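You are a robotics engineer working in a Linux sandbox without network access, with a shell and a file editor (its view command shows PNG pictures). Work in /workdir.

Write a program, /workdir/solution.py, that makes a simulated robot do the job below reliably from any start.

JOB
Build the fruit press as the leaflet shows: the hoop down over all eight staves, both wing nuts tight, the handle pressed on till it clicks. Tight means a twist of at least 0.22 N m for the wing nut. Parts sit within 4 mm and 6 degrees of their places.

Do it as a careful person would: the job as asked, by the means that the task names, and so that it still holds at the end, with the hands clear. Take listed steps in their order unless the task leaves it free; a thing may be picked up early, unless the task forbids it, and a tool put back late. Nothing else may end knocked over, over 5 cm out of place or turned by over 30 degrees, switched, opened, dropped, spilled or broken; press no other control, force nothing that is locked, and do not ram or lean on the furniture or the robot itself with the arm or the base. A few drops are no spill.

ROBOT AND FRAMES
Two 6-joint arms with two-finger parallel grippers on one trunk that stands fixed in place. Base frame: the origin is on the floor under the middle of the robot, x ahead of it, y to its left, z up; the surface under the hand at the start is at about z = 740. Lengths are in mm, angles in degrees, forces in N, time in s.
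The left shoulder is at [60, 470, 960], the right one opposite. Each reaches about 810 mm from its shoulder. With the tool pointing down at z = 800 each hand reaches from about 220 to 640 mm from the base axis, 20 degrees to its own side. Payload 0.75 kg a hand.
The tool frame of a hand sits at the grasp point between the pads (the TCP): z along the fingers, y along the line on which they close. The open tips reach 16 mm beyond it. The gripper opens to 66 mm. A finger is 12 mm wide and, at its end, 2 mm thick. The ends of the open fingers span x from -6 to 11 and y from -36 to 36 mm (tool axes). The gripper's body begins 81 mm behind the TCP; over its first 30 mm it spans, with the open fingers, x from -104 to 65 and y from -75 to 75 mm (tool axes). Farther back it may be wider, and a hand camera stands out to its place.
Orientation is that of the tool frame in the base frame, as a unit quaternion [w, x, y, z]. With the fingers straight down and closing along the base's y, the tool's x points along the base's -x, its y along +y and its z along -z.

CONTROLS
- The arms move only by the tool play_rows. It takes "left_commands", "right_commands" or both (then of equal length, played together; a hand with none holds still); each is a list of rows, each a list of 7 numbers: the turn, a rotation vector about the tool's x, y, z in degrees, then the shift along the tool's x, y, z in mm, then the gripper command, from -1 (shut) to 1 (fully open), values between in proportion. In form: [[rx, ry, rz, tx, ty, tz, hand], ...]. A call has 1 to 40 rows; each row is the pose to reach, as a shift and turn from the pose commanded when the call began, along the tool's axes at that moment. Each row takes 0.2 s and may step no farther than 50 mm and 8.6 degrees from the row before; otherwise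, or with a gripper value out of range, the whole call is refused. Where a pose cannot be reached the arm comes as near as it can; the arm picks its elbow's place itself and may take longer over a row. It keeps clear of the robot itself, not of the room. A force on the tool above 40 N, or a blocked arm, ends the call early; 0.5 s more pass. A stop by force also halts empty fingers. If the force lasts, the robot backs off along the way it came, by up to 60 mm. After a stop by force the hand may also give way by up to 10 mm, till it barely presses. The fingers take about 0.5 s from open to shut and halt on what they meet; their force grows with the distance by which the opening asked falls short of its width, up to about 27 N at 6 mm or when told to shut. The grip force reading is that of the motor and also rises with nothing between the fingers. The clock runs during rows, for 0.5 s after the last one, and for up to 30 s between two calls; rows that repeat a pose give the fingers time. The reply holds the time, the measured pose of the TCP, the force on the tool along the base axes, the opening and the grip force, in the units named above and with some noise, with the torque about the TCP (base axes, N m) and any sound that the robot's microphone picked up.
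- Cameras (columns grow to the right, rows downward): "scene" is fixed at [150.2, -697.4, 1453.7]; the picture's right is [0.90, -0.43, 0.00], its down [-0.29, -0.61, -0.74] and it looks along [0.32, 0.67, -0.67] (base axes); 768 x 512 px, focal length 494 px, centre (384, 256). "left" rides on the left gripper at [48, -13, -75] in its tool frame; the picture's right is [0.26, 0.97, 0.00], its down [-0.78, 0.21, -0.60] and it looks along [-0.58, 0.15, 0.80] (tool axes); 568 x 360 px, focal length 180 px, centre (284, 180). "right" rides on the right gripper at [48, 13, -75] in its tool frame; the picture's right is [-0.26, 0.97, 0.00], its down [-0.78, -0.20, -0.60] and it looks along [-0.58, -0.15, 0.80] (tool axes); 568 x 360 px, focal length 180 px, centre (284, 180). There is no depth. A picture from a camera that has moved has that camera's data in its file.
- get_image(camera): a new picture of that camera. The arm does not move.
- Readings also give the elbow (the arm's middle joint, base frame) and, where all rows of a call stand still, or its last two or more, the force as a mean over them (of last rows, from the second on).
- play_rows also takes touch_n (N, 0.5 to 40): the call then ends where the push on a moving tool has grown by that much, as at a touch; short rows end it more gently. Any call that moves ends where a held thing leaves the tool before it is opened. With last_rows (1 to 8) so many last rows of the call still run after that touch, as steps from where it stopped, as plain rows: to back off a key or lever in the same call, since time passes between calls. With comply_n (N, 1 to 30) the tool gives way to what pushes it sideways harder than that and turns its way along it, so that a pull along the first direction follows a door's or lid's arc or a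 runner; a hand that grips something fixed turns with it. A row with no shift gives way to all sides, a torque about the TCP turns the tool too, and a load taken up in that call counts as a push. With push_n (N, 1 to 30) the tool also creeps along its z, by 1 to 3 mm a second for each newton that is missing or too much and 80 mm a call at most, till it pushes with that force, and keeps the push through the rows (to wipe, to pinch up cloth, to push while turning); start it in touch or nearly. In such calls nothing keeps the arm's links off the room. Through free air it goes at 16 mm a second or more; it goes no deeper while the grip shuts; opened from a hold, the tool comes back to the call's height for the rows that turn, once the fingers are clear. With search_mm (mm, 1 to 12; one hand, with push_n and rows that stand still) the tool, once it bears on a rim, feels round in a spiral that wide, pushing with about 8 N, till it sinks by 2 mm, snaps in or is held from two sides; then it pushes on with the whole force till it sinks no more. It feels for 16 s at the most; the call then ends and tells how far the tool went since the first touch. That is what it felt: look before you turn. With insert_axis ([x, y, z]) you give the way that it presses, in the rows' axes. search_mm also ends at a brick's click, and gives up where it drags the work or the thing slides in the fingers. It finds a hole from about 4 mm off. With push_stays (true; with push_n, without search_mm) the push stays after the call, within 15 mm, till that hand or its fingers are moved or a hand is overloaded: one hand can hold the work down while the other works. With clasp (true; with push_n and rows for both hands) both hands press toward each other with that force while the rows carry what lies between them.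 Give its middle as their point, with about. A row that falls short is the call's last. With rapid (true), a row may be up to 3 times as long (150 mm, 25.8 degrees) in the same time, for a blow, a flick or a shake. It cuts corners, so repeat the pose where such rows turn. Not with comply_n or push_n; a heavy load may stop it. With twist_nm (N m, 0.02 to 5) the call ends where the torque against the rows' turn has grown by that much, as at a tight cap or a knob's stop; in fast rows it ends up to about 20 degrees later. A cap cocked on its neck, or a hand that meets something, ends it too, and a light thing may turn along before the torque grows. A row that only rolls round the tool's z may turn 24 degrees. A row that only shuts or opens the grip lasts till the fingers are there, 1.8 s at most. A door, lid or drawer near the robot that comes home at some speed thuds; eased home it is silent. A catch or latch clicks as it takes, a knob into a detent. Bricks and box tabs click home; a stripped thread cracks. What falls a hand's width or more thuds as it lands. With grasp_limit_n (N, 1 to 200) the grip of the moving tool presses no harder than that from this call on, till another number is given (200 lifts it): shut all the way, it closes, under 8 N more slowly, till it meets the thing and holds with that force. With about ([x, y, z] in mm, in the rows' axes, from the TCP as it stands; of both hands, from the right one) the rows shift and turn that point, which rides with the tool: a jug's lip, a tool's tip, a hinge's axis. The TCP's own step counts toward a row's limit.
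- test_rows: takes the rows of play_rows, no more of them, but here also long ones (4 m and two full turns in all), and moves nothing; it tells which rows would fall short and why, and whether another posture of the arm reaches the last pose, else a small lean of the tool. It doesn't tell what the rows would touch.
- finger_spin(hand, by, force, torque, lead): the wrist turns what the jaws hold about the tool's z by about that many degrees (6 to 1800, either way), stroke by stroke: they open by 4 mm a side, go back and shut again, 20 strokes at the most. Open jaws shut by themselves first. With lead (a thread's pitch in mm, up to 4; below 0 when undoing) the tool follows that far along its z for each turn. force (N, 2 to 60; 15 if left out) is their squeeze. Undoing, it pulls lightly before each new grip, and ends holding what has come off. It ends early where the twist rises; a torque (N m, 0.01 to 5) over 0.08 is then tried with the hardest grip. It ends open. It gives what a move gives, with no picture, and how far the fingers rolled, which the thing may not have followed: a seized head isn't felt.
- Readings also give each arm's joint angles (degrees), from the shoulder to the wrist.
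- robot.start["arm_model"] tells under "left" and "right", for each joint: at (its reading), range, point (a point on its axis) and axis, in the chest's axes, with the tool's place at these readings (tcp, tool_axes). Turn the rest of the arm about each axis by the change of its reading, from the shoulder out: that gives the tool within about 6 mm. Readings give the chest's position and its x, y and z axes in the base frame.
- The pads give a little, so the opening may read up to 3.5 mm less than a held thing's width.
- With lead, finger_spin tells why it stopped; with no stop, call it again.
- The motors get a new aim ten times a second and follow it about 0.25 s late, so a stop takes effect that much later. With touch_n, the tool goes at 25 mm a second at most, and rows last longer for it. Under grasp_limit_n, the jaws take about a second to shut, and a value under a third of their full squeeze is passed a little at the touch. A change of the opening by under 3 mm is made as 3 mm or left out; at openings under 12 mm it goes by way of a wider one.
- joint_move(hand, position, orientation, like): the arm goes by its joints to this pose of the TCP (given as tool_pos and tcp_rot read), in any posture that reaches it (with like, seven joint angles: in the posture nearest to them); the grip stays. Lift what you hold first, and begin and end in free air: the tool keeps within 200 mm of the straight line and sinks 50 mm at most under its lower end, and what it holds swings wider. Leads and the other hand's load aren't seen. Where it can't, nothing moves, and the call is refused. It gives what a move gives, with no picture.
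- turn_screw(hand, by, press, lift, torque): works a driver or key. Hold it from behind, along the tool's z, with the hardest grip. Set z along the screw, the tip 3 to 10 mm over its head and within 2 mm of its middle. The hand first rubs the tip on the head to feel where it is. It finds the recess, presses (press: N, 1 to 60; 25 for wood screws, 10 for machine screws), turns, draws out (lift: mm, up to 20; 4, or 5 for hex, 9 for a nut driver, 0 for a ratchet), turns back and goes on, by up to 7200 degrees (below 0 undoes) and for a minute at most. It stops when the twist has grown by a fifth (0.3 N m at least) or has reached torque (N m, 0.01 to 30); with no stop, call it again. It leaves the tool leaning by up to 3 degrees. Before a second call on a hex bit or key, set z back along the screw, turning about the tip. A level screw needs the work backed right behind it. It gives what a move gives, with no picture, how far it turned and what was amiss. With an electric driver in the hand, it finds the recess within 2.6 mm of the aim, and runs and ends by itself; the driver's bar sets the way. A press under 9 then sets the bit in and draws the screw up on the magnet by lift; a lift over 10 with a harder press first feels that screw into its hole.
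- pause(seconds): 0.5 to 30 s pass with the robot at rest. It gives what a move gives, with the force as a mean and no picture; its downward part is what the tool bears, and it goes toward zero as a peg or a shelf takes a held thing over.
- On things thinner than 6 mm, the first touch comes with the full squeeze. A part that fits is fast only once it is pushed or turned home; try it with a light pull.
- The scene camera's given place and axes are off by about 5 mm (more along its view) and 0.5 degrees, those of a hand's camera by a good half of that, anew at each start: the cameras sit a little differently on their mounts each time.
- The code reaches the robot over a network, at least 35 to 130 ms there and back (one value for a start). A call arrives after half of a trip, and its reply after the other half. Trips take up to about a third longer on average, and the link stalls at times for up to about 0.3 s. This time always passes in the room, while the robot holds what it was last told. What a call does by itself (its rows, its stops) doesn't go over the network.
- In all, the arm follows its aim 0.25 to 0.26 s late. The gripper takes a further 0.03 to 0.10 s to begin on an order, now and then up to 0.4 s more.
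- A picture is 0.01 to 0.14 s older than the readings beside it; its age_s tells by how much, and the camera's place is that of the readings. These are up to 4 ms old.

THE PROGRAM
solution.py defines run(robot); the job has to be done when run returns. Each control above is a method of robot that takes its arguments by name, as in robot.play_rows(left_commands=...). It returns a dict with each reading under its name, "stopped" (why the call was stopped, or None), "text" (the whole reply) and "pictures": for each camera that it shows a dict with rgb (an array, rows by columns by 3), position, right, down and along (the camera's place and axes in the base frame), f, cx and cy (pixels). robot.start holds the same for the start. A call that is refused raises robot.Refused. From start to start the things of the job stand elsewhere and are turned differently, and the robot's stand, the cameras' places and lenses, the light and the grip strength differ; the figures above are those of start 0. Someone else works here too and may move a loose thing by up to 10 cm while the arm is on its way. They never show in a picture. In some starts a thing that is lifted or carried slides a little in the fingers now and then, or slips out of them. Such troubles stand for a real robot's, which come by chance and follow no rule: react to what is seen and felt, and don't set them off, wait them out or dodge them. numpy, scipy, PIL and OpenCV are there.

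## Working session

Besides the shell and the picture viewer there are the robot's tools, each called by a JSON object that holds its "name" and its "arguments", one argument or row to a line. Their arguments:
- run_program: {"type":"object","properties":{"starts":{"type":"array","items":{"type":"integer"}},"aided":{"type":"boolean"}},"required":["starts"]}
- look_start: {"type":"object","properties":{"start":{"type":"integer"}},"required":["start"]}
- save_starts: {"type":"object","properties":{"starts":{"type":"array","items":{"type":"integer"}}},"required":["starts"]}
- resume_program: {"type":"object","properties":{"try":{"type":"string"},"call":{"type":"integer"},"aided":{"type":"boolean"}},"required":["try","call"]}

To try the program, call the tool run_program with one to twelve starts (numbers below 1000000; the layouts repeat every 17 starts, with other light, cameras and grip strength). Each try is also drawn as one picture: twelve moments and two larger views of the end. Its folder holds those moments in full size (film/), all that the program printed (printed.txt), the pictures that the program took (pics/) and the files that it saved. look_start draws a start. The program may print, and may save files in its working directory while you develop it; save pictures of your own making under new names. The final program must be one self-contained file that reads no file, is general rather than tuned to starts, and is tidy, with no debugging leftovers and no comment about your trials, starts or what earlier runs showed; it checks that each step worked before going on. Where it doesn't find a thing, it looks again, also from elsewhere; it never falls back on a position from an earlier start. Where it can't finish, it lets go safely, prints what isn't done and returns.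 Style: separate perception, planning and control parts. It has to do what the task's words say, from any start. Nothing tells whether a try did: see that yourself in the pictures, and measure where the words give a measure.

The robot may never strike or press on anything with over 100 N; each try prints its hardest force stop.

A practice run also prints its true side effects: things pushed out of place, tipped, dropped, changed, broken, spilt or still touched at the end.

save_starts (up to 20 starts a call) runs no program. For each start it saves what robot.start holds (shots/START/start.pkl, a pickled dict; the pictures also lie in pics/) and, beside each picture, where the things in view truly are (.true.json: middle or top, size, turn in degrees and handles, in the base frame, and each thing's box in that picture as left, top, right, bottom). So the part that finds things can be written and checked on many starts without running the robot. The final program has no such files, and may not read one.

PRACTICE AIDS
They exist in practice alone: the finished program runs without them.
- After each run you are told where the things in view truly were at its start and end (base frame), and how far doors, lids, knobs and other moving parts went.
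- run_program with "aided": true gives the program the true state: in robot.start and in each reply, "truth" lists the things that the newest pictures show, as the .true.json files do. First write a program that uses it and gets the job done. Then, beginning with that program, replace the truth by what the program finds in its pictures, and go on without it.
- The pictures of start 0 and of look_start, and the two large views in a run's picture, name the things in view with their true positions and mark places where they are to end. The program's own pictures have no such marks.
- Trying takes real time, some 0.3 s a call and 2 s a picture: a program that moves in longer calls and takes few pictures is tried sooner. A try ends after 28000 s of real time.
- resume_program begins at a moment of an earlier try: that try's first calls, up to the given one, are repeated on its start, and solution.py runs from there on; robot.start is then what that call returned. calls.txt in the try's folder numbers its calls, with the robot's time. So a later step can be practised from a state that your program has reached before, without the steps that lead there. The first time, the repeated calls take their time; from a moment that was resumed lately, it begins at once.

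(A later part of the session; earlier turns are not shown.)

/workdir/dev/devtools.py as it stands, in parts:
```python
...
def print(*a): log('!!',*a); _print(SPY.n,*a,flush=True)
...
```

```bash
cd /workdir; ls runs | tail -8; ls runs/034_start10 | grep -v view | head -30; grep -n -E "^(19[0-9]|2[0-2][0-9]) " runs/034_start10/log.txt | grep -v '#' | cut -c1-220 | head -80
```

```text
033_start6
033_start7
033_start8
033_start9
034_start0
034_start10
034_start3
034_start6
calls.txt
ckpt_113.pkl
ckpt_173.pkl
ckpt_216.pkl
ckpt_238.pkl
ckpt_259.pkl
ckpt_27.pkl
ckpt_280.pkl
ckpt_301.pkl
ckpt_323.pkl
ckpt_344.pkl
ckpt_365.pkl
ckpt_386.pkl
ckpt_408.pkl
ckpt_56.pkl
ckpt_85.pkl
film
film.png
log.txt
pics
printed.txt
solution.py
363:190 track foot 0.73 999 moved [-0.3  0.1 -0. ] [-0.1  0.1  0.2]
365:191   haul [-1.8  8.4 -2.4] [ 12.2 -29.6   1.4] [317.2 -12.1 796.5]
367:192 track foot 0.73 966 moved [-0.2  0.7  0. ] [-0.3  0.2  0.3]
369:193   haul [-1.9  8.6 -2.8] [ 10.4 -25.1   4. ] [315.3  -2.8 796.9]
371:194 track foot 0.73 942 moved [-0.4 -0.  -0.2] [ 0.1  0.1 -0.1]
373:195   haul [-2.   8.8 -3.7] [ 12.4 -27.2   2.7] [313.6   6.6 797.2]
375:196 track foot 0.74 915 moved [-0.6  0.4  0.1] [-0.4  0.3 -0.1]
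377:197   haul [-2.1  8.9 -3.7] [ 12.1 -26.9   4.2] [311.7  15.3 797.2]
379:198 track foot 0.72 817 moved [ 0.1  0.4 -0.3] [0.2 0.  0.3]
381:199   haul [-2.3  9.3 -3.9] [ 11.8 -27.5   4. ] [309.5  24.6 797.4]
383:200 track foot 0.73 750 moved [-0.2  0.4  0.2] [-0.2 -0.   0.3]
385:201   haul [-2.3  9.4 -4. ] [ 11.6 -28.2   4.3] [307.4  33.8 797.5]
387:202 track foot 0.72 671 moved [-0.5  0.1  0. ] [-0.   0.1 -0.1]
389:203   haul [-2.4  9.5 -4.4] [ 13.6 -28.5   4.2] [305.5  42.  797.9]
391:204 track foot 0.7 618 moved [-0.2  0.7  0.2] [-0.4  0.4  0.2]
393:205   haul [-2.5 10.  -5. ] [ 13.  -28.3   5.5] [304.3  47.2 797.9]
395:206 track foot 0.7 575 moved [-0.3  0.9  0.8] [-0.3 -0.  -0.2]
397:207   haul [-3.  10.5 -5. ] [ 13.2 -28.7   4.8] [304.3  47.2 797.9]
399:208 track foot 0.7 571 moved [0.5 1.3 0.3] [-0.1  0.2 -0.1]
401:209   haul [-3.5 11.7 -5. ] [ 11.1 -25.9   7.3] [304.   48.7 797.8]
403:210 track foot 0.69 560 moved [0.4 1.1 0.3] [-0.1  0.1 -0.1]
405:211   haul [0. 0. 0.] [0.4 0.4 2.9] [303.9  48.3 797.8]
408:213   grip 13 13.3
410:214   step to [301.3  49.8 819.6] miss [ 1.5 -0.1 -0.3] F [ 2.6 -4.4 -2.6] gap 13.3
412:215   step to [297.6  52.7 852.3] miss [ 0.   2.8 -2.2] F [-0.3  0.3 -2.8] gap 13.3
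414:216 track foot 0.71 852 moved [-0.2 -0.2 -0.5] [-0.1  0.  -0.1]
415:216 == LEFT foot [354.5 -15.6 846.3] 100 [([338.0, -13.0, 845.0], -79.0, 0)] foot [([338.0, -13.0, 845.0], -79.0, 0)]
416:216 ===== STEP fit_disc
417:216 checkpoint
418:216 checkpoint
419:216 == GRASP disc right knob 0 0.0 cost 0.64 open 38 [ 488.2 -268.   757.5]
423:219 track disc 0.73 165 moved [-0.1 -1.5 -0.4] [ 1.9 -0.2  0.2]
425:220   step to [ 488.  -269.7  777.1] miss [ 22.3 -12.3  12.8] F [0.8 0.8 1.5] gap 38.1
427:221   step to [ 488.  -269.7  777.1] miss [ 26.7 -29.6   7.5] F [0.9 0.9 1. ] gap 38.1
429:222 track disc 0.7 155 moved [-0.8 -0.1 -0. ] [-0.2 -0.1  0.5]
431:223   step to [ 487.3 -269.6  762.1] miss [ 28.9 -30.5   9.9] F [ 0.3 -0.2  1.7] gap 38.1
433:224   step to [ 487.3 -269.6  762.1] miss [ 29.  -30.8   8.8] F [1.3 0.7 0.6] gap 38.1
435:225   step to [ 487.3 -269.6  762.1] miss [ 29.2 -31.9   7.9] F [2.6 0.4 0.7] gap 38.1
437:226   step to [ 487.3 -269.6  752.1] miss [ 27.5 -32.8  10. ] F [-1.8 -1.2  1.7] gap 38.1
439:227   step to [ 487.3 -269.6  752.1] miss [ 26.7 -33.3   7.2] F [-3.1 -1.3  1.3] gap 38.1
441:228   step to [ 487.3 -269.6  752.1] miss [ 28.  -32.7   7.1] F [-2.2 -0.3  0.6] gap 38.1
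443:229   step to [ 487.3 -269.6  752.1] miss [ 27.9 -32.7   7.1] F [ 0.6 -0.3  1.6] gap 38.1
```

```bash
cd /workdir; sed -n 205,226p runs/034_start10/calls.txt | cut -c1-400; grep '#' runs/034_start10/log.txt | grep -E "^(21[0-9]|22[0-3]) " | cut -c1-900
```

```text
205 278.7 s play_rows
206 278.9 s get_image
207 279.7 s play_rows
208 279.8 s get_image
209 280.7 s play_rows
210 280.8 s get_image
211 283.3 s play_rows
212 284.1 s play_rows
213 285.3 s play_rows
214 286.5 s play_rows
215 287.7 s play_rows
216 287.8 s get_image
217 295.4 s play_rows
218 298.9 s play_rows
219 298.9 s get_image
220 300.7 s play_rows
221 301.7 s play_rows
222 301.8 s get_image
223 302.8 s play_rows
224 303.6 s play_rows
225 304.4 s play_rows
226 305.2 s play_rows
210    # get_image [] {'taken': ''}
211    # play_rows [] {"left joints allow a turn about the tool's z of": [110.0, -240.0]}
212    # play_rows [] {"left joints allow a turn about the tool's z of": [110.0, -240.0]}
213    # play_rows [] {"left joints allow a turn about the tool's z of": [110.0, -240.0]}
214    # play_rows [] {"left joints allow a turn about the tool's z of": [110.0, -240.0]}
215    # play_rows [] {"left joints allow a turn about the tool's z of": [100.0, -240.0]}
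216    # get_image [] {'taken': ''}
217    # play_rows [] {"left joints allow a turn about the tool's z of": [170.0, -170.0]}
218    # play_rows [] {"right joints allow a turn about the tool's z of": [200.0, -140.0]}
219    # get_image [] {'taken': ''}
220    # play_rows [] {"right joints allow a turn about the tool's z of": [200.0, -140.0]}
221    # play_rows [] {"right joints allow a turn about the tool's z of": [200.0, -140.0]}
222    # get_image [] {'taken': ''}
223    # play_rows [] {"right joints allow a turn about the tool's z of": [200.0, -140.0]}
```

```bash
cd /workdir; grep -v '#' runs/034_start10/log.txt | cut -c1-200 | sed -n 1,140p
```

```text
0 ===== STEP find_parts
27 find foot 12 (array([491.1, -32.7, 845.5]), 90, 0, [([486.0, -39.0, 845.0], -87.0, 0)])
27 errors {'left': array([ 0.8,  0.5, -0.3, -1.4, -1.6, -2.1, -0.4, -2.2,  2.5, -0.3,  1.6,  0.4]), 'right': array([ 0.5,  0.2, -0.2, -3.8,  1.3, -1.9,  0.4,  2.2,  2.6,  0.5, -0.5,  0.6])}
27 find foot 12 (array([504.3, -43.9, 845.5]), 92, 0, [([486.0, -39.0, 845.0], -87.0, 0)])
27 errors {'left': array([ 0.8,  0.5, -0.3, -1.4, -1.6, -2.1, -0.4, -2.3,  2.6, -0.3,  1.6,  0.4]), 'right': array([ 0.5,  0.2, -0.2, -3.8,  1.3, -1.9,  0.4,  2.3,  2.6,  0.5, -0.5,  0.6])}
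27 find rack 12 (array([537.4, 201.6, 753. ]), 112, 0, [([529.0, 209.0, 753.0], -67.0, 0)])
27 find head 12 (array([ 601.4, -343.3,  800.5]), 61, 0, [([602.0, -334.0, 800.0], -118.0, 0)])
27 find hoop 12 (array([ 340.5, -338.2,  749. ]), 0, 0, [([340.0, -330.0, 749.0], 92.0, 0)])
27 find handle 12 (array([313.3, 301.5, 751.5]), 78, 0, [([304.0, 302.0, 751.0], -100.0, 0)])
27 find nut 12 (array([411.8, 372.3, 749.2]), 133, 90, [([402.0, 375.0, 749.0], 133.0, 90)])
27 find nut 12 (array([277.5, -33.8, 749.2]), 47, 90, [([402.0, 375.0, 749.0], 133.0, 90)])
27 find disc 12 (array([ 295.7, -168.1,  753. ]), 8, 0, [([293.0, -161.0, 753.0], 17.0, 0)])
27 ===== STEP lay_out_nuts
27 checkpoint
27 checkpoint
27 == GRASP nut left tips -40 0.0 cost 2.11 open 65 [411.8 372.3 749.2]
30 track nut 0.76 101 moved [-6.2 -3.6 -2.9] [ 0.1 -0.1 -0.6]
31   step to [419.6 381.5 759.2] miss [4.4 2.6 3.2] F [ 5.2  0.4 -2. ] gap 65.9
32   step to [419.6 381.5 759.2] miss [ 1.1  1.  -0.4] F [1.9 0.9 3. ] gap 65.9
33 track nut 0.75 123 moved [-0.1  0.3  0.8] [-0.2  0.1  0.4]
34   step to [411.  374.1 750.3] miss [1.2 0.4 1.8] F [ 4.5  2.  -2.9] gap 65.9
35   step to [405.4 368.9 743.9] miss [2.1 2.5 0.7] F [6.7 4.2 7.6] gap 65.7
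36   step to [405.4 368.9 743.9] miss [2.2 2.3 0.7] F [8.7 3.6 9. ] gap 65.9
37   step to [405.4 368.9 743.9] miss [2.2 2.5 0.7] F [9.4 5.  8.9] gap 65.9
38   step to [405.4 368.9 743.9] miss [2.2 2.5 0.9] F [10.2  6.3 10.5] gap 65.9
39   step to [405.4 368.9 743.9] miss [1.2 1.5 1.3] F [5.4 4.  9.1] gap 65.9
41   grip 0 40.5
42   step to [397.2 361.3 755.1] miss [3.6 1.  0.7] F [ 5.   0.8 -3.7] gap 40.5
43   step to [397.2 361.3 765.1] miss [ 2.2  0.6 -0.4] F [ 5.   0.6 -3.2] gap 40.5
44   step to [397.2 361.3 777.1] miss [0.9 0.2 0. ] F [ 5.5 -0.3 -4.4] gap 40.5
44 == LEAVE None cost 0.47 open 65 [410. 375. 740.]
46 held nut 0.72 118 [-2.4  0.4  2.3 -0.1  0.  -0.9]
47   step to [410. 375. 748.] miss [ 0.  -0.1  0.8] F [-5.2  1.1  1.6] gap 40.5
48 held nut 0.72 117 [-2.5  0.5  2.5  0.3 -0.1 -0.8]
49   step to [410. 375. 744.] miss [-0.3  0.2 -1. ] F [-6.5  1.4  1.2] gap 40.5
50   step to [410. 375. 742.] miss [ 0.7 -0.1 -0. ] F [-3.9  0.1  1.7] gap 40.5
51   step to [410. 375. 740.] miss [ 1.1 -0.5  0.6] F [-2.9  0.5  1.8] gap 40.5
53   grip 65 64.5
54   step to [421.4 371.2 772.1] miss [ 0.8 -0.1 -0.4] F [-7.3  2.8  2.2] gap 64.5
55   step to [441.8 365.6 797.5] miss [0.1 0.  0.2] F [-7.5  2.5  0.9] gap 64.5
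56 track nut 0.75 100 moved [ 1.3 -0.3 -4.5] [-0.8  0.   1.3]
56 == LEFT nut [411.3 374.7 746.9] -104 [([406.0, 376.0, 751.0], -103.0, 0)] foot [([486.0, -39.0, 845.0], -87.0, 0)]
56 checkpoint
56 == GRASP nut right tips 55 0.0 cost 1.14 open 57 [277.5 -33.8 749.2]
59 track nut 0.58 91 moved [-2.4  0.7 -1.7] [-0.  -0.   0.8]
60   step to [286.2 -43.3 763.9] miss [ 2.3 -0.4  0.7] F [0.7 2.  1.8] gap 57.0
61 track nut 0.57 113 moved [ 0.2 -0.8 -0.3] [-0.   0.  -0.7]
62   step to [280.  -38.4 751.4] miss [1.8 0.1 0.6] F [2.4 0.7 1.3] gap 57.0
63   step to [275.8 -34.4 743.2] miss [ 2.  -2.7  1.8] F [-3.2 -6.3  6. ] gap 56.6
64   step to [275.8 -34.4 743.2] miss [ 3.  -0.7  1.5] F [ 2.9 -3.1  8.2] gap 57.3
65   step to [275.8 -34.4 743.2] miss [ 3.2 -0.8  1.4] F [ 5.4 -3.3 12. ] gap 57.4
66   step to [275.8 -34.4 743.2] miss [ 3.1 -0.7  1.5] F [ 4.2 -3.7 11.7] gap 57.5
67   step to [275.8 -34.4 743.2] miss [ 3.1 -0.6  1.5] F [ 5.2 -5.3 13.3] gap 57.5
69   grip 0 40.6
70   step to [267.  -26.1 755.3] miss [1.  0.6 0.6] F [ 4.   3.7 -4.7] gap 40.6
71   step to [267.  -26.1 765.3] miss [ 0.7  0.4 -0.5] F [ 3.4  4.3 -4.5] gap 40.6
72   step to [267.  -26.1 777.3] miss [-1.6 -1.1 -1.1] F [ 2.3  2.4 -3.8] gap 40.6
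72 == LEAVE None cost 6.08 open 65 [ 395. -525.  740.]
75 held nut 0.71 107 [ 1.8 -0.3  5.2  0.3  0.2 -1.4]
76   step to [ 395. -525.  748.] miss [-0.4 -1.   1.4] F [-4.6  1.7  2.5] gap 40.6
77 held nut 0.71 107 [ 1.6 -0.3  5.5  0.4  0.6 -0.9]
78   step to [ 395. -525.  744.] miss [ 0.8 -0.3 -0.9] F [-4.8  1.9  2. ] gap 40.6
79   step to [ 395. -525.  742.] miss [ 1.7 -0.3 -0.5] F [-2.   0.4  1.2] gap 40.6
80   step to [ 395. -525.  740.] miss [0.1 0.2 0.4] F [-4.4  2.5  2.9] gap 40.6
82   grip 65 64.5
83   step to [ 408.4 -537.7  768. ] miss [ 1.2  0.8 -1.2] F [-5.4  3.3  1.6] gap 64.5
84   step to [ 427.9 -556.5  786.8] miss [-0.2 -0.3 -0.7] F [-6.8  2.8  1.9] gap 64.5
85 track nut 0.77 88 moved [ 1.2 -1.3 -0.8] [-0.8 -0.3  1.4]
85 == LEFT nut [ 396.2 -526.3  750.5] 47 [([402.0, -525.0, 751.0], -134.0, 0)] foot [([486.0, -39.0, 845.0], -87.0, 0)]
85 ===== STEP draw_foot
85 checkpoint
85 checkpoint
85 == GRASP disc right knob 0 0.0 cost 0.64 open 38 [ 295.7 -168.1  753. ]
87 track disc 0.76 157 moved [-1.3  1.   3.9] [ 0.3 -0.3 -0.1]
88   step to [ 294.3 -167.2  776.9] miss [1.4 0.4 1.5] F [0.8 0.5 2.4] gap 37.7
89 track disc 0.76 155 moved [-0.6  0.3  0.1] [-0.2 -0.1 -0.1]
90   step to [ 293.8 -166.8  762. ] miss [1.2 0.1 0.5] F [1.3 0.8 1.3] gap 37.7
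91   step to [ 293.9 -166.8  752. ] miss [-0.5 -1.6  0.2] F [-0.3 -0.2  2.3] gap 37.7
92   step to [ 293.9 -166.8  752. ] miss [-1.6 -1.7 -2. ] F [ 0.4 -1.   1.2] gap 37.7
93   step to [ 293.9 -166.8  752. ] miss [-0.9 -0.2 -1.3] F [ 1.5  1.1 -2.8] gap 37.7
95   grip 0 14.8
96   step to [ 293.9 -166.8  752. ] miss [1.  1.3 0.3] F [ 1.9  2.4 -3.8] gap 14.8
97   step to [ 293.9 -166.8  762. ] miss [-0.2 -0.4 -0.6] F [ 1.8  2.2 -4.6] gap 14.8
98   step to [ 293.9 -166.8  774. ] miss [-1.6 -1.9 -1.4] F [-0.3 -0.4 -4.8] gap 14.8
98 == LEAVE None cost 3.17 open 38 [ 485. -270.  740.]
100 held disc 0.71 120 [-0.3 -0.2 -1.1  0.1  0.4  0.1]
101   step to [ 485. -270.  748.] miss [1.  0.8 2. ] F [0.9 1.1 1.3] gap 14.8
102 held disc 0.74 117 [-0.1 -0.3 -1.  -0.1  0.2 -0. ]
103   step to [ 485. -270.  744.] miss [-0.5  0.3  0.4] F [-1.   0.2  3.8] gap 14.8
104   step to [ 485. -270.  742.] miss [1.1 0.9 2.4] F [-5.6 -3.1  6. ] gap 14.8
105   step to [ 485. -270.  740.] miss [2.2 1.3 4. ] F [-0.2  0.3 12.5] gap 14.8
106   step to [ 485. -270.  740.] miss [2.1 1.3 3.9] F [-2.2 -1.8 11.5] gap 14.8
107   step to [ 485. -270.  740.] miss [2.2 1.4 3.9] F [ 0.1 -0.4 15.3] gap 14.8
108   step to [ 485. -270.  740.] miss [2.3 1.3 3.8] F [ 0.   0.2 15.1] gap 14.8
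110   grip 38 37.9
111   step to [ 487.4 -268.2  773.1] miss [2.1 0.4 2.9] F [ 3.2  1.4 -2.5] gap 37.9
112   step to [ 486.9 -268.3  806.1] miss [-2.4 -0.9 -1.9] F [-1.   1.2 -2.1] gap 37.9
113 track disc 0.73 145 moved [3.2 2.  4.5] [-1.6  0.1 -0.1]
113 == LEFT disc [ 488.2 -268.   757.5] -65 [([488.0, -263.0, 753.0], -100.0, 0)] foot [([486.0, -39.0, 845.0], -87.0, 0)]
113 checkpoint
113 == GRASP foot right rim 20 0.0 cost 7.3 open 13 [503.6 -43.9 845.5]
115 track foot 0.71 1248 moved [-0.4 -1.5 -0. ] [-0.  -0.1 -0. ]
116   step to [420.6 -25.6 816. ] miss [-0.3 -1.4 -0.5] F [-3.9 -5.   0.1] gap 12.9
117 track foot 0.71 1131 moved [-0.3 -0.6  0.4] [-0.1  0.1 -0.1]
118   step to [423.6 -21.9 802.5] miss [ 0.3 -0.7 -0.3] F [-3.  -6.2  1. ] gap 12.9
119   step to [425.8 -19.  793.2] miss [-0.4 -0.4 -0.2] F [-3.5 -5.4  2.2] gap 12.9
121   grip 0 6.9
122   haul [-9.2 -4.   0. ] [20.4 14.  -0.3] [418.7 -25.8 793.1]
123 track foot 0.68 805 moved [1.  3.7 0.8] [ 0.1 -0.1  2.4]
124   haul [-9.3 -3.7  0. ] [22.4 15.6  0. ] [410.4 -33.4 793.2]
125 track foot 0.68 814 moved [-0.3 -1.1 -0.6] [ 0.2  0.1 -0.6]
126   haul [-9.3 -3.4  0. ] [22.4 14.8  0.2] [401.8 -40.3 793.2]
127 track foot 0.68 820 moved [-0.5 -0.4 -0.1] [-0.1 -0.1  0.1]
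128   haul [-9.2 -3.1  0. ] [22.6 13.2 -0.6] [393.7 -47.4 793.2]
129 track foot 0.69 839 moved [-0.4 -0.2  0. ] [ 0.  -0.2  0.1]
130   haul [-9.3 -2.8  0. ] [20.9 11.4  0.8] [386.7 -54.1 793.4]
131 track foot 0.69 841 moved [ 0.1  0.4 -0.8] [-0.   0.3  0.5]
132   haul [-9.8 -2.5  0. ] [23.1 14.2 -0.4] [379.2 -60.2 793.9]
133 track foot 0.69 834 moved [-0.5 -2.2 -1.1] [ 0.2  0.  -1.3]
134   haul [-10.1  -2.2  -0.1] [23.4 13.3  0. ] [372.3 -66.  794. ]
135 track foot 0.7 838 moved [-0.4  0.3 -0.2] [-0.  -0.2  0.7]
136   haul [-10.7  -1.9  -0.1] [23.  13.1 -0.1] [365.6 -70.9 794.6]
137 track foot 0.69 857 moved [-0.2 -0.9 -1.5] [-0.1  0.3  0.3]
138   haul [-11.4  -1.6  -1.4] [24.2 13.7  0.3] [358.4 -74.8 794.7]
139 track foot 0.69 846 moved [-0.4 -3.2  0.2] [ 0.1 -0.2 -0.7]
140   haul [-12.   -1.2  -1.8] [24.9 10.9  1.7] [350.6 -80.  794.7]
141 track foot 0.7 848 moved [-0.4 -1.4 -0.2] [0.1 0.  0.2]
142   haul [-12.4  -0.6  -1.5] [23.8 11.  -0.2] [342.8 -84.1 794.7]
143 track foot 0.7 849 moved [-0.5 -2.1  0.1] [ 0.1 -0.2 -0.3]
144   haul [-12.9  -0.   -1.8] [23.3 11.1  1.2] [336.2 -87.  794.9]
145 track foot 0.7 851 moved [-0.4 -1.6 -0.4] [-0.3  0.2  0. ]
146   haul [-13.7   0.7  -2.3] [23.9  8.6  2.9] [329.1 -90.1 794.7]
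147 track foot 0.7 849 moved [-0.3 -2.4 -0.1] [ 0.1  0.1 -0.2]
148   haul [-14.4   1.5  -1.8] [25.7  9.   2.4] [322.7 -92.3 795. ]
149 track foot 0.71 847 moved [-0.4 -1.6 -0.3] [-0.1 -0.1  0.1]
150   haul [-15.2   2.4  -1.6] [24.9  6.   1.7] [315.2 -94.3 794.7]
151 track foot 0.71 843 moved [-1.2 -2.2 -0.1] [ 0.1 -0.  -0.2]
152   haul [-15.5   3.7  -1.6] [24.9  4.6  2.2] [309.1 -95.4 794.6]
153 track foot 0.69 840 moved [-1.5 -1.8 -0.5] [-0.1  0.2 -0.1]
154   haul [-16.4   5.1  -1.4] [25.7  3.   1. ] [302.7 -95.6 794.5]
```

```bash
cd /workdir; cat runs/034_start10/printed.txt | head -30; python3 - <<'E'
import pickle,numpy as np
np.set_printoptions(precision=2,suppress=True,linewidth=200)
for n in (113,173,216,238):
    d=pickle.load(open(f'runs/034_start10/ckpt_{n}.pkl','rb'))
    for h,a in d['arms'].items(): print(n,h,'aim',a['aim'],'j',a['joints'],'trim',a['trim'],'want',a['wanted'])
E
```

```text
236 Trying again: the fingers did not get the disc.
257 Trying again: the fingers did not get the disc.
278 Trying again: the fingers did not get the disc.
299 Trying again: the fingers did not get the disc.
321 Trying again: the fingers did not get the disc.
342 Trying again: the fingers did not get the disc.
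363 Trying again: the fingers did not get the disc.
384 Trying again: the fingers did not get the disc.
406 Trying again: the fingers did not get the disc.
427 Trying again: the fingers did not get the disc.
429 Stopped, because the disc could not be put in its place. Not done: the strainer disc, the staves, the hoop, the head, the wing nuts, the handle.
113 left aim [  8.57 -35.12 115.45   1.46 100.46   1.87] j [  8.98 -34.53 115.31   1.4  100.48   1.65] trim [-0.12  0.04  0.02  0.04  0.19 -0.01] want [  8.69 -34.7  115.68   1.44 100.39   1.86]
113 right aim [24.23 31.08 88.51  3.61 55.9  91.74] j [24.17 32.91 89.38  3.64 55.72 91.7 ] trim [ 0.04  0.37 -0.55 -0.03  0.59  0.06] want [24.22 32.89 89.16  3.53 55.84 91.71]
173 left aim [  8.57 -35.12 115.45   1.46 100.46   1.87] j [  8.98 -34.53 115.31   1.4  100.48   1.65] trim [-0.12  0.04  0.02  0.04  0.19 -0.01] want [  8.69 -34.7  115.68   1.44 100.39   1.86]
173 right aim [ 54.76  10.29 119.04  11.4   28.79 -36.2 ] j [ 47.55  11.35 118.15  10.76  26.5  -38.12] trim [1.2  0.14 1.18 0.81 1.78 1.12] want [ 53.44  11.63 118.31  10.74  27.97 -37.01]
216 left aim [ 61.44  23.36  91.84  -2.64  56.2  -66.69] j [ 60.82  25.09  93.23  -2.44  55.92 -67.27] trim [ 0.15 -0.02 -0.3   0.12  0.25  0.01] want [ 61.26  25.3   92.47  -2.76  56.16 -66.44]
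216 right aim [  9.15 -34.8  115.52   4.23  98.32   2.  ] j [  0.57 -35.51 118.05   6.02  94.54  -1.67] trim [ 3.84  0.55 -0.42 -0.47  2.11  1.77] want [  8.67 -34.33 115.53   3.82  97.58   1.34]
238 left aim [  8.65 -35.24 115.43   1.5  100.36   1.96] j [  9.31 -34.53 115.26   1.36 100.06   1.75] trim [-0.17 -0.07  0.02  0.09  0.26  0.05] want [  8.69 -34.7  115.68   1.44 100.39   1.86]
238 right aim [ -2.87  27.15  72.39   9.55  61.79 -32.47] j [ -8.67  29.69  70.24  12.04  61.29 -33.48] trim [ 1.2  -0.27  1.65 -1.49  0.39  0.61] want [ -2.75  29.25  72.99   9.55  61.94 -32.47]
```

```bash
cd /workdir; grep -v -E "joints allow a turn about the tool's z of\": \[[-0-9., ]*\]\}$|'taken': ''\}" runs/034_start10/log.txt | cut -c1-600 | grep -E "^(15[5-9]|16[0-9]|17[0-7]) "; grep '#' runs/034_start10/log.txt | grep -v "\[\] {" | cut -c1-700 | head
```

```text
155 track foot 0.67 841 moved [-1.4 -1.9 -0. ] [ 0.3 -0.   0.1]
156   haul [-17.3   6.4  -1.1] [27.7  0.2  2.1] [297.6 -95.1 794.2]
157 track foot 0.67 838 moved [-0.5 -2.2  0.1] [ 0.  -0.  -0.1]
158   haul [-18.3   7.7  -1. ] [ 2.8 -1.1  2. ] [298.4 -95.5 794.4]
159 track foot 0.66 846 moved [ 0.1 -1.7 -1.4] [0.4 0.8 0.2]
160   haul [-21.    8.8  -0.9] [ 3.9 -0.6  1.7] [298.3 -95.5 794.4]
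161 track foot 0.66 846 moved [-0.2 -1.5 -0.1] [-0.   0.   0.2]
162   haul [-23.4   9.9  -1.4] [ 4.2 -1.5  2.9] [298.4 -95.5 794.5]
163 track foot 0.66 847 moved [-0.3 -1.  -0.4] [-0.1  0.   0.4]
164   haul [-25.8  10.7  -1. ] [4.  0.8 3.3] [298.4 -95.5 794.4]
165 track foot 0.66 844 moved [-0.4 -1.5 -0.2] [-0.1  0.1 -0.1]
166   haul [-28.2  11.8  -1.3] [6.  1.1 0.6] [298.2 -95.5 794.4]
167 track foot 0.67 844 moved [-0.3 -1.5 -0. ] [-0.   0.   0.1]
168   haul [0. 0. 0.] [-24.6   0.2  -0.3] [299.2 -96.1 794.7]
170   grip 13 13.4
171   step to [ 307.3 -107.2  818.2] miss [ 56.9 -24.8  10.7] F [ 1.9  0.9 -2.2] gap 14.1
172   step to [ 302.  -117.9  849. ] miss [ 40.4 -19.9   5.4] F [ 3.   3.1 -3. ] gap 14.1
173 track foot 0.73 1251 moved [10.5 -3.5 -0.4] [0.1 0.1 0.6]
173 == LEFT foot [ 389.6 -100.4  846.1] 106 [([374.0, -98.0, 845.0], -73.0, 0)] foot [([374.0, -98.0, 845.0], -73.0, 0)]
173 checkpoint
173 == GRASP foot left rim 0 0.0 cost 5.68 open 13 [ 389.6 -100.4  846.1]
176 track foot 0.71 1327 moved [ 0.8  0.3 -0.2] [-0.3  0.5  0.2]
177   step to [319.9 -52.8 818. ] miss [ 0.3 -1.5  2.5] F [-1.5  2.   1. ] gap 12.7
```

```bash
cd /workdir; grep -E "^(15[4-9]|160|168) " runs/034_start10/log.txt | cut -c1-600; sed -n 152,162p runs/034_start10/calls.txt; grep -h '#' runs/034_*/log.txt | sed -E 's/^[0-9]+ +//; s/[-0-9.]+/N/g' | sort | uniq -c | sort -rn | head -20 | cut -c1-400
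```

```text
154    # play_rows [] {"right joints allow a turn about the tool's z of": [210.0, -130.0]}
154   haul [-16.4   5.1  -1.4] [25.7  3.   1. ] [302.7 -95.6 794.5]
155    # get_image [] {'taken': ''}
155 track foot 0.67 841 moved [-1.4 -1.9 -0. ] [ 0.3 -0.   0.1]
156    # play_rows [] {"right joints allow a turn about the tool's z of": [210.0, -140.0]}
156   haul [-17.3   6.4  -1.1] [27.7  0.2  2.1] [297.6 -95.1 794.2]
157    # get_image [] {'taken': ''}
157 track foot 0.67 838 moved [-0.5 -2.2  0.1] [ 0.  -0.  -0.1]
158    # play_rows [] {"right joints allow a turn about the tool's z of": [210.0, -140.0]}
158   haul [-18.3   7.7  -1. ] [ 2.8 -1.1  2. ] [298.4 -95.5 794.4]
159    # get_image [] {'taken': ''}
159 track foot 0.66 846 moved [ 0.1 -1.7 -1.4] [0.4 0.8 0.2]
160    # play_rows [] {"right joints allow a turn about the tool's z of": [210.0, -140.0]}
160   haul [-21.    8.8  -0.9] [ 3.9 -0.6  1.7] [298.3 -95.5 794.4]
168    # play_rows [] {"right joints allow a turn about the tool's z of": [210.0, -140.0]}
168   haul [0. 0. 0.] [-24.6   0.2  -0.3] [299.2 -96.1 794.7]
152 218.0 s play_rows
153 218.2 s get_image
154 219.3 s play_rows
155 219.4 s get_image
156 220.5 s play_rows
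157 220.6 s get_image
158 222.2 s play_rows
159 222.3 s get_image
160 223.2 s play_rows
161 223.3 s get_image
162 224.3 s play_rows
    444 # play_rows [] {"right joints allow a turn about the tool's z of": [N, N]}
    395 # play_rows [] {"right joints allow a turn about the tool's z of": [N, N], 'stops so far': N}
    388 # get_image [] {'taken': ''}
    210 # play_rows [] {"left joints allow a turn about the tool's z of": [N, N], 'stops so far': N}
    159 # play_rows [] {"left joints allow a turn about the tool's z of": [N, N]}
     62 # play_rows [] {"right joints allow a turn about the tool's z of": [N, N], 'stops so far': 'N, the hardest at N N'}
      1 # play_rows ['stopped in row N (right hand): the force on the tool passed its limit at N N (the readings are from after the stop); the commanded pose is now the measured one'] {"right joints allow a turn about the tool's z of": [N, N], 'stops so far': 'N, the hardest at N N'}
      1 # play_rows ['stopped in row N (right hand): the arm was blocked; the commanded pose is now the measured one'] {"right joints allow a turn about the tool's z of": [N, N], 'stops so far': N}
```

```bash
cd /workdir; cp solution.py dev/sol_034.py; cat > solution.py <<'E'
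def run(robot):
    print(robot.start['text']); print({k:v for k,v in robot.start.items() if k not in ('text','pictures','truth','arm_model')})
E
```

```text
(no output)
```

{"name": "resume_program", "arguments": {
  "try": "034_start10",
  "call": 158,
  "aided": true
}}

```text
start 10: the program ran to its end; ended at 222 s after 0 calls; force stops 0; side effects: fp foot is still touched; picture: runs/035_start10/film.png
truly, at the start (base frame, mm): press foot middle [486.0, -39.0, 845.0], turned -87.0 degrees; strainer disc middle [293.0, -161.0, 753.0], turned 17.0 degrees; stave middle [446.0, 212.0, 802.0], turned -67.0 degrees; stave middle [492.0, 231.0, 802.0], turned -67.0 degrees; stave middle [538.0, 251.0, 802.0], turned -67.0 degrees; stave middle [584.0, 271.0, 802.0], turned -67.0 degrees; stave middle [474.0, 147.0, 802.0], turned -67.0 degrees; stave middle [520.0, 167.0, 802.0], turned -67.0 degrees; stave middle [566.0, 187.0, 802.0], turned -67.0 degrees; stave middle [612.0, 206.0, 802.0], turned -67.0 degrees; hoop middle [340.0, -330.0, 749.0], turned 92.0 degrees; press head middle [602.0, -334.0, 800.0], turned -118.0 degrees; wing nut middle [273.0, -30.0, 749.0], turned 48.0 degrees; wing nut middle [402.0, 375.0, 749.0], turned 133.0 degrees; press handle middle [304.0, 302.0, 751.0], turned -100.0 degrees; stave rack middle [529.0, 209.0, 753.0], turned -67.0 degrees
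truly, at the end (base frame, mm): press foot middle [363.0, -94.0, 845.0], turned -74.0 degrees; strainer disc middle [488.0, -263.0, 753.0], turned -100.0 degrees; stave middle [446.0, 212.0, 802.0], turned -67.0 degrees; stave middle [492.0, 231.0, 802.0], turned -67.0 degrees; stave middle [538.0, 251.0, 802.0], turned -67.0 degrees; stave middle [584.0, 271.0, 802.0], turned -67.0 degrees; stave middle [474.0, 147.0, 802.0], turned -67.0 degrees; stave middle [520.0, 167.0, 802.0], turned -67.0 degrees; stave middle [566.0, 187.0, 802.0], turned -67.0 degrees; stave middle [612.0, 206.0, 802.0], turned -67.0 degrees; hoop middle [340.0, -330.0, 749.0], turned 92.0 degrees; press head middle [602.0, -334.0, 800.0], turned -118.0 degrees; wing nut middle [402.0, -525.0, 751.0], turned -134.0 degrees; wing nut middle [406.0, 376.0, 751.0], turned -103.0 degrees; press handle middle [304.0, 302.0, 751.0], turned -100.0 degrees; stave rack middle [529.0, 209.0, 753.0], turned -67.0 degrees
t: 222.2
left_tool_pos: [225.9, 440.2, 1087.3]
left_tcp_rot: [-0.014, 0.062, 0.998, -0.01]
left_contact_force: [0.3, -0.5, 0.1]
left_wrist_torque: [0.0, -0.03, -0.03]
left_finger_gap: 64.5
left_grip_force: 0.1
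left_joint angles: [8.7, -34.9, 0.0, 115.9, 1.3, 100.5, 1.8]
left_elbow: [-61.1, 488.9, 1240.0]
right_tool_pos: [297.1, -96.6, 810.6]
right_tcp_rot: [0.174, -0.634, 0.749, 0.086]
right_contact_force: [2.7, -1.0, 1.7]
right_wrist_torque: [-0.01, 0.28, 0.54]
right_finger_gap: 7.0
right_grip_force: 30.6
right_joint angles: [55.7, 21.5, 0.0, 116.2, 11.6, 20.7, -34.9]
right_elbow: [153.1, -333.0, 1216.9]
right joints allow a turn about the tool's z of: [210.0, -140.0]
chest position: [-0.1, -0.0, 960.0]
chest axes: [[1.0, 0.0, 0.0], [0.0, 1.0, 0.0001], [0.0, -0.0001, 1.0]]
{'stopped': None, 't': 222.2, 'left_tool_pos': [225.9, 440.2, 1087.3], 'left_tcp_rot': [-0.014, 0.062, 0.998, -0.01], 'left_contact_force': [0.3, -0.5, 0.1], 'left_wrist_torque': [0.0, -0.03, -0.03], 'left_finger_gap': 64.5, 'left_grip_force': 0.1, 'left_joint angles': [8.7, -34.9, 0.0, 115.9, 1.3, 100.5, 1.8], 'left_elbow': [-61.1, 488.9, 1240.0], 'right_tool_pos': [297.1, -96.6, 810.6], 'right_tcp_rot': [0.174, -0.634, 0.749, 0.086], 'right_contact_force': [2.7, -1.0, 1.7], 'right_wrist_torque': [-0.01, 0.28, 0.54], 'right_finger_gap': 7.0, 'right_grip_force': 30.6, 'right_joint angles': [55.7, 21.5, 0.0, 116.2, 11.6, 20.7, -34.9], 'right_elbow': [153.1, -333.0, 1216.9], "right joints allow a turn about the tool's z of": [210.0, -140.0], 'chest position': [-0.1, -0.0, 960.0], 'chest axes': [[1.0, 0.0, 0.0], [0.0, 1.0, 0.0001], [0.0, -0.0001, 1.0]]}
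```

```bash
cd /workdir; cp dev/sol_034.py solution.py; grep -v '#' runs/034_start3/log.txt | grep -E "==|!!|find|errors" | cut -c1-220
```

```text
0 ===== STEP find_parts
27 find foot 12 (array([498.1, -11.6, 845.5]), 90, 0, [([456.0, -8.0, 845.0], -86.0, 0)])
27 errors {'left': array([ 0.4,  0.3,  0. , -1.6, -1.6,  1.1,  0.4,  1. ,  2.1,  0.5,  1. , -0.7]), 'right': array([ 0.6,  0.1, -0.5, -1.2, -1.1, -3.8, -0.4, -1. ,  0.9,  1.4,  0.3,  0.1])}
27 find foot 12 (array([476.7,  -4.9, 845.5]), 94, 0, [([456.0, -8.0, 845.0], -86.0, 0)])
27 errors {'left': array([ 0.3,  0.3,  0. , -1.6, -1.6,  1.1,  0.4,  1. ,  2. ,  0.5,  1.1, -0.6]), 'right': array([ 0.6,  0.2, -0.6, -1.3, -1.1, -3.8, -0.4, -1. ,  1. ,  1.3,  0.3,  0.1])}
27 find rack 12 (array([398.1, 198.1, 753. ]), 88, 0, [([392.0, 197.0, 753.0], -92.0, 0)])
27 find head 12 (array([ 630.7, -314.4,  800.5]), 83, 0, [([624.0, -315.0, 800.0], 83.0, 0)])
27 find hoop 12 (array([ 331.1, -321. ,  749. ]), 0, 0, [([324.0, -318.0, 749.0], 105.0, 0)])
27 find handle 12 (array([591.4, 227.7, 751.5]), 176, 0, [([584.0, 225.0, 751.0], -4.0, 0)])
27 find nut 12 (array([ 467.3, -227.8,  749.2]), -116, 90, [([461.0, -228.0, 749.0], -115.0, 90)])
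27 find nut 12 (array([294.4,  49.9, 749.2]), 42, 90, [([287.0, 51.0, 749.0], 43.0, 90)])
27 find disc 12 (array([285.1, -72.9, 753. ]), 8, 0, [([278.0, -75.0, 753.0], 179.0, 0)])
27 ===== STEP lay_out_nuts
27 == GRASP nut left tips 80 0.0 cost 0.51 open 65 [294.4  49.9 749.2]
43 == LEAVE None cost 13.46 open 65 [552.9 366.8 749.2]
58 == LEFT nut [545.2 373.5 744.6] 45 [([543.0, 370.0, 749.0], -136.0, 90)] foot [([456.0, -8.0, 845.0], -86.0, 0)]
58 == GRASP nut left tips 45 0.0 cost 8.26 open 48 [545.2 373.5 744.6]
70 == LEAVE None cost 3.87 open 65 [395. 360. 740.]
84 == LEFT nut [393.9 359.6 746.8] 96 [([394.0, 359.0, 751.0], -86.0, 0)] foot [([456.0, -8.0, 845.0], -86.0, 0)]
84 == GRASP nut right tips -40 0.0 cost 2.56 open 65 [ 467.3 -227.8  749.2]
100 == LEAVE None cost 1.37 open 65 [ 410. -465.  740.]
117 == LEFT nut [ 408.2 -464.9  750.3] -89 [([404.0, -465.0, 751.0], -89.0, 0)] foot [([456.0, -8.0, 845.0], -86.0, 0)]
117 ===== STEP draw_foot
117 == GRASP disc right knob 0 0.0 cost 0.64 open 38 [285.1 -72.9 753. ]
128 == LEAVE None cost 2.0 open 38 [ 500. -240.  740.]
147 == LEFT disc [ 500.3 -237.3  757.8] -62 [([495.0, -239.0, 753.0], 108.0, 0)] foot [([456.0, -8.0, 845.0], -86.0, 0)]
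147 == GRASP foot right rim 20 0.0 cost 7.3 open 13 [476.4  -6.2 845.5]
195 == LEFT foot [387.5 -48.6 846. ] 107 [([367.0, -52.0, 845.0], -73.0, 0)] foot [([367.0, -52.0, 845.0], -73.0, 0)]
195 == GRASP foot left rim 0 0.0 cost 3.76 open 13 [387.5 -48.6 846. ]
228 == LEFT foot [360.1 -23.3 845.3] 99 [([341.0, -25.0, 845.0], -81.0, 0)] foot [([341.0, -25.0, 845.0], -81.0, 0)]
228 ===== STEP fit_disc
228 == GRASP disc right knob 0 0.0 cost 0.64 open 38 [ 500.3 -237.3  757.8]
241 == LEAVE foot cost 0.68 open 38 [359.8 -23.3 789.6]
260 == LEFT disc [360.3 -23.4 803.5] 9 [([356.0, -21.0, 803.0], 106.0, 0)] foot [([341.0, -25.0, 845.0], -81.0, 0)]
260 ===== STEP fit_staves
260 == GRASP stave left edges 25 0.0 cost 0.3 open 58 [471.7 160.2 801.5]
275 == LEAVE foot cost 1.17 open 58 [368.5 -78.  790.6]
291 == LEFT stave [369.1 -76.  839.6] -172 [([363.0, -77.0, 840.0], -171.0, 0)] foot [([341.0, -25.0, 845.0], -81.0, 0)]
291 == GRASP stave left faces 20 0.0 cost 0.17 open 34 [473.1 231.  801.5]
302 == LEAVE foot cost 0.59 open 34 [415.4 -13.2 789.4]
317 == LEFT stave [415.  -12.7 839.9] -81 [([409.0, -15.0, 840.0], 100.0, 0)] foot [([341.0, -25.0, 845.0], -81.0, 0)]
317 == GRASP stave left faces 10 0.0 cost 0.05 open 34 [418.  163.2 801.6]
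329 == LEAVE foot cost 0.07 open 34 [305.8 -29.5 790.1]
348 == LEFT stave [306.6 -30.1 839.4] -81 [([300.0, -31.0, 840.0], -81.0, 0)] foot [([341.0, -25.0, 845.0], -81.0, 0)]
348 == GRASP stave left edges 0 0.0 cost 0.0 open 58 [423.4 231.6 801.5]
359 == LEAVE foot cost 0.71 open 58 [352.8  32.3 788.8]
376 == LEFT stave [350.4  33.7 839.5] 9 [([346.0, 32.0, 840.0], 8.0, 0)] foot [([341.0, -25.0, 845.0], -81.0, 0)]
376 == GRASP stave left faces 0 0.0 cost 0.0 open 34 [370.1 165.8 801.3]
388 == LEAVE foot cost 5.1 open 34 [314.2  12.1 789.5]
405 == LEFT stave [315.1  12.4 839.8] 54 [([310.0, 10.0, 840.0], -127.0, 0)] foot [([341.0, -25.0, 845.0], -81.0, 0)]
405 == GRASP stave right faces 5 0.0 cost 0.01 open 34 [315.1  12.4 839.8]
418 == LEAVE foot cost 0.05 open 34 [403.8 -53.2 789.8]
438 == LEFT stave [405.3 -55.6 841. ] 54 [([399.0, -55.0, 840.0], -126.0, 0)] foot [([341.0, -25.0, 845.0], -81.0, 0)]
438 == GRASP stave left faces 20 0.0 cost 0.25 open 34 [318.6 167.3 801.2]
450 == LEAVE foot cost 0.55 open 34 [328.5 -67.6 790.5]
466 == LEFT stave [328.2 -65.2 839.6] -36 [([322.0, -67.0, 840.0], -36.0, 0)] foot [([341.0, -25.0, 845.0], -81.0, 0)]
466 == GRASP stave left faces 10 0.0 cost 0.05 open 34 [373.2 233.6 801.7]
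477 == LEAVE foot cost 0.11 open 34 [393.7  23.5 789.2]
494 == LEFT stave [393.1  23.7 839.9] -36 [([387.0, 21.0, 840.0], 144.0, 0)] foot [([341.0, -25.0, 845.0], -81.0, 0)]
494 == GRASP stave left faces 0 0.0 cost 0.0 open 34 [321.3 237.2 801.7]
505 == LEAVE foot cost 0.04 open 34 [316.   12.1 789.8]
520 == LEFT stave [315.1  12.6 839.7] 54 [([311.0, 10.0, 840.0], -126.0, 0)] foot [([341.0, -25.0, 845.0], -81.0, 0)]
520 ===== STEP fit_hoop
520 == GRASP hoop right wall 0 0.0 cost 0.06 open 42 [ 331.1 -321.   749. ]
533 == LEAVE foot cost 0.04 open 42 [359.5 -20.2 874.7]
554 == LEFT hoop [361.6 -21.1 883.9] -104 [([356.0, -19.0, 885.0], -31.0, 0)] foot [([341.0, -25.0, 845.0], -81.0, 0)]
554 ===== STEP fit_head
554 == GRASP head right boss 20 0.0 cost 0.2 open 52 [ 630.7 -314.4  800.5]
566 == LEAVE foot cost 0.49 open 52 [361.7 -21.1 876.2]
654 !! Trying again: the head does not go in.
656 == LEAVE None cost 1.2 open 52 [ 515. -285.  740.]
676 == LEFT head [ 515.  -283.4  803.2] 111 [([509.0, -285.0, 800.0], -69.0, 0)] foot [([341.0, -25.0, 845.0], -81.0, 0)]
676 == GRASP head right boss 10 0.0 cost 0.05 open 52 [ 515.  -283.4  803.2]
688 == LEAVE foot cost 2.22 open 52 [361.3 -20.9 876.1]
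777 !! Trying again: the head does not go in.
779 == LEAVE None cost 1.06 open 52 [ 515. -285.  740.]
795 == LEFT head [ 515.1 -282.4  803.1] 112 [([509.0, -284.0, 800.0], 112.0, 0)] foot [([341.0, -25.0, 845.0], -81.0, 0)]
795 == GRASP head right boss 10 0.0 cost 0.05 open 52 [ 515.1 -282.4  803.1]
811 == LEAVE foot cost 4.48 open 52 [362.2 -20.3 876.1]
901 !! Trying again: the head does not go in.
909 find head 3 None
916 find head 6 None
941 find head 18 None
941 !! Stopped, because the head is nowhere to be seen. Not done: the head, the wing nuts, the handle.
```

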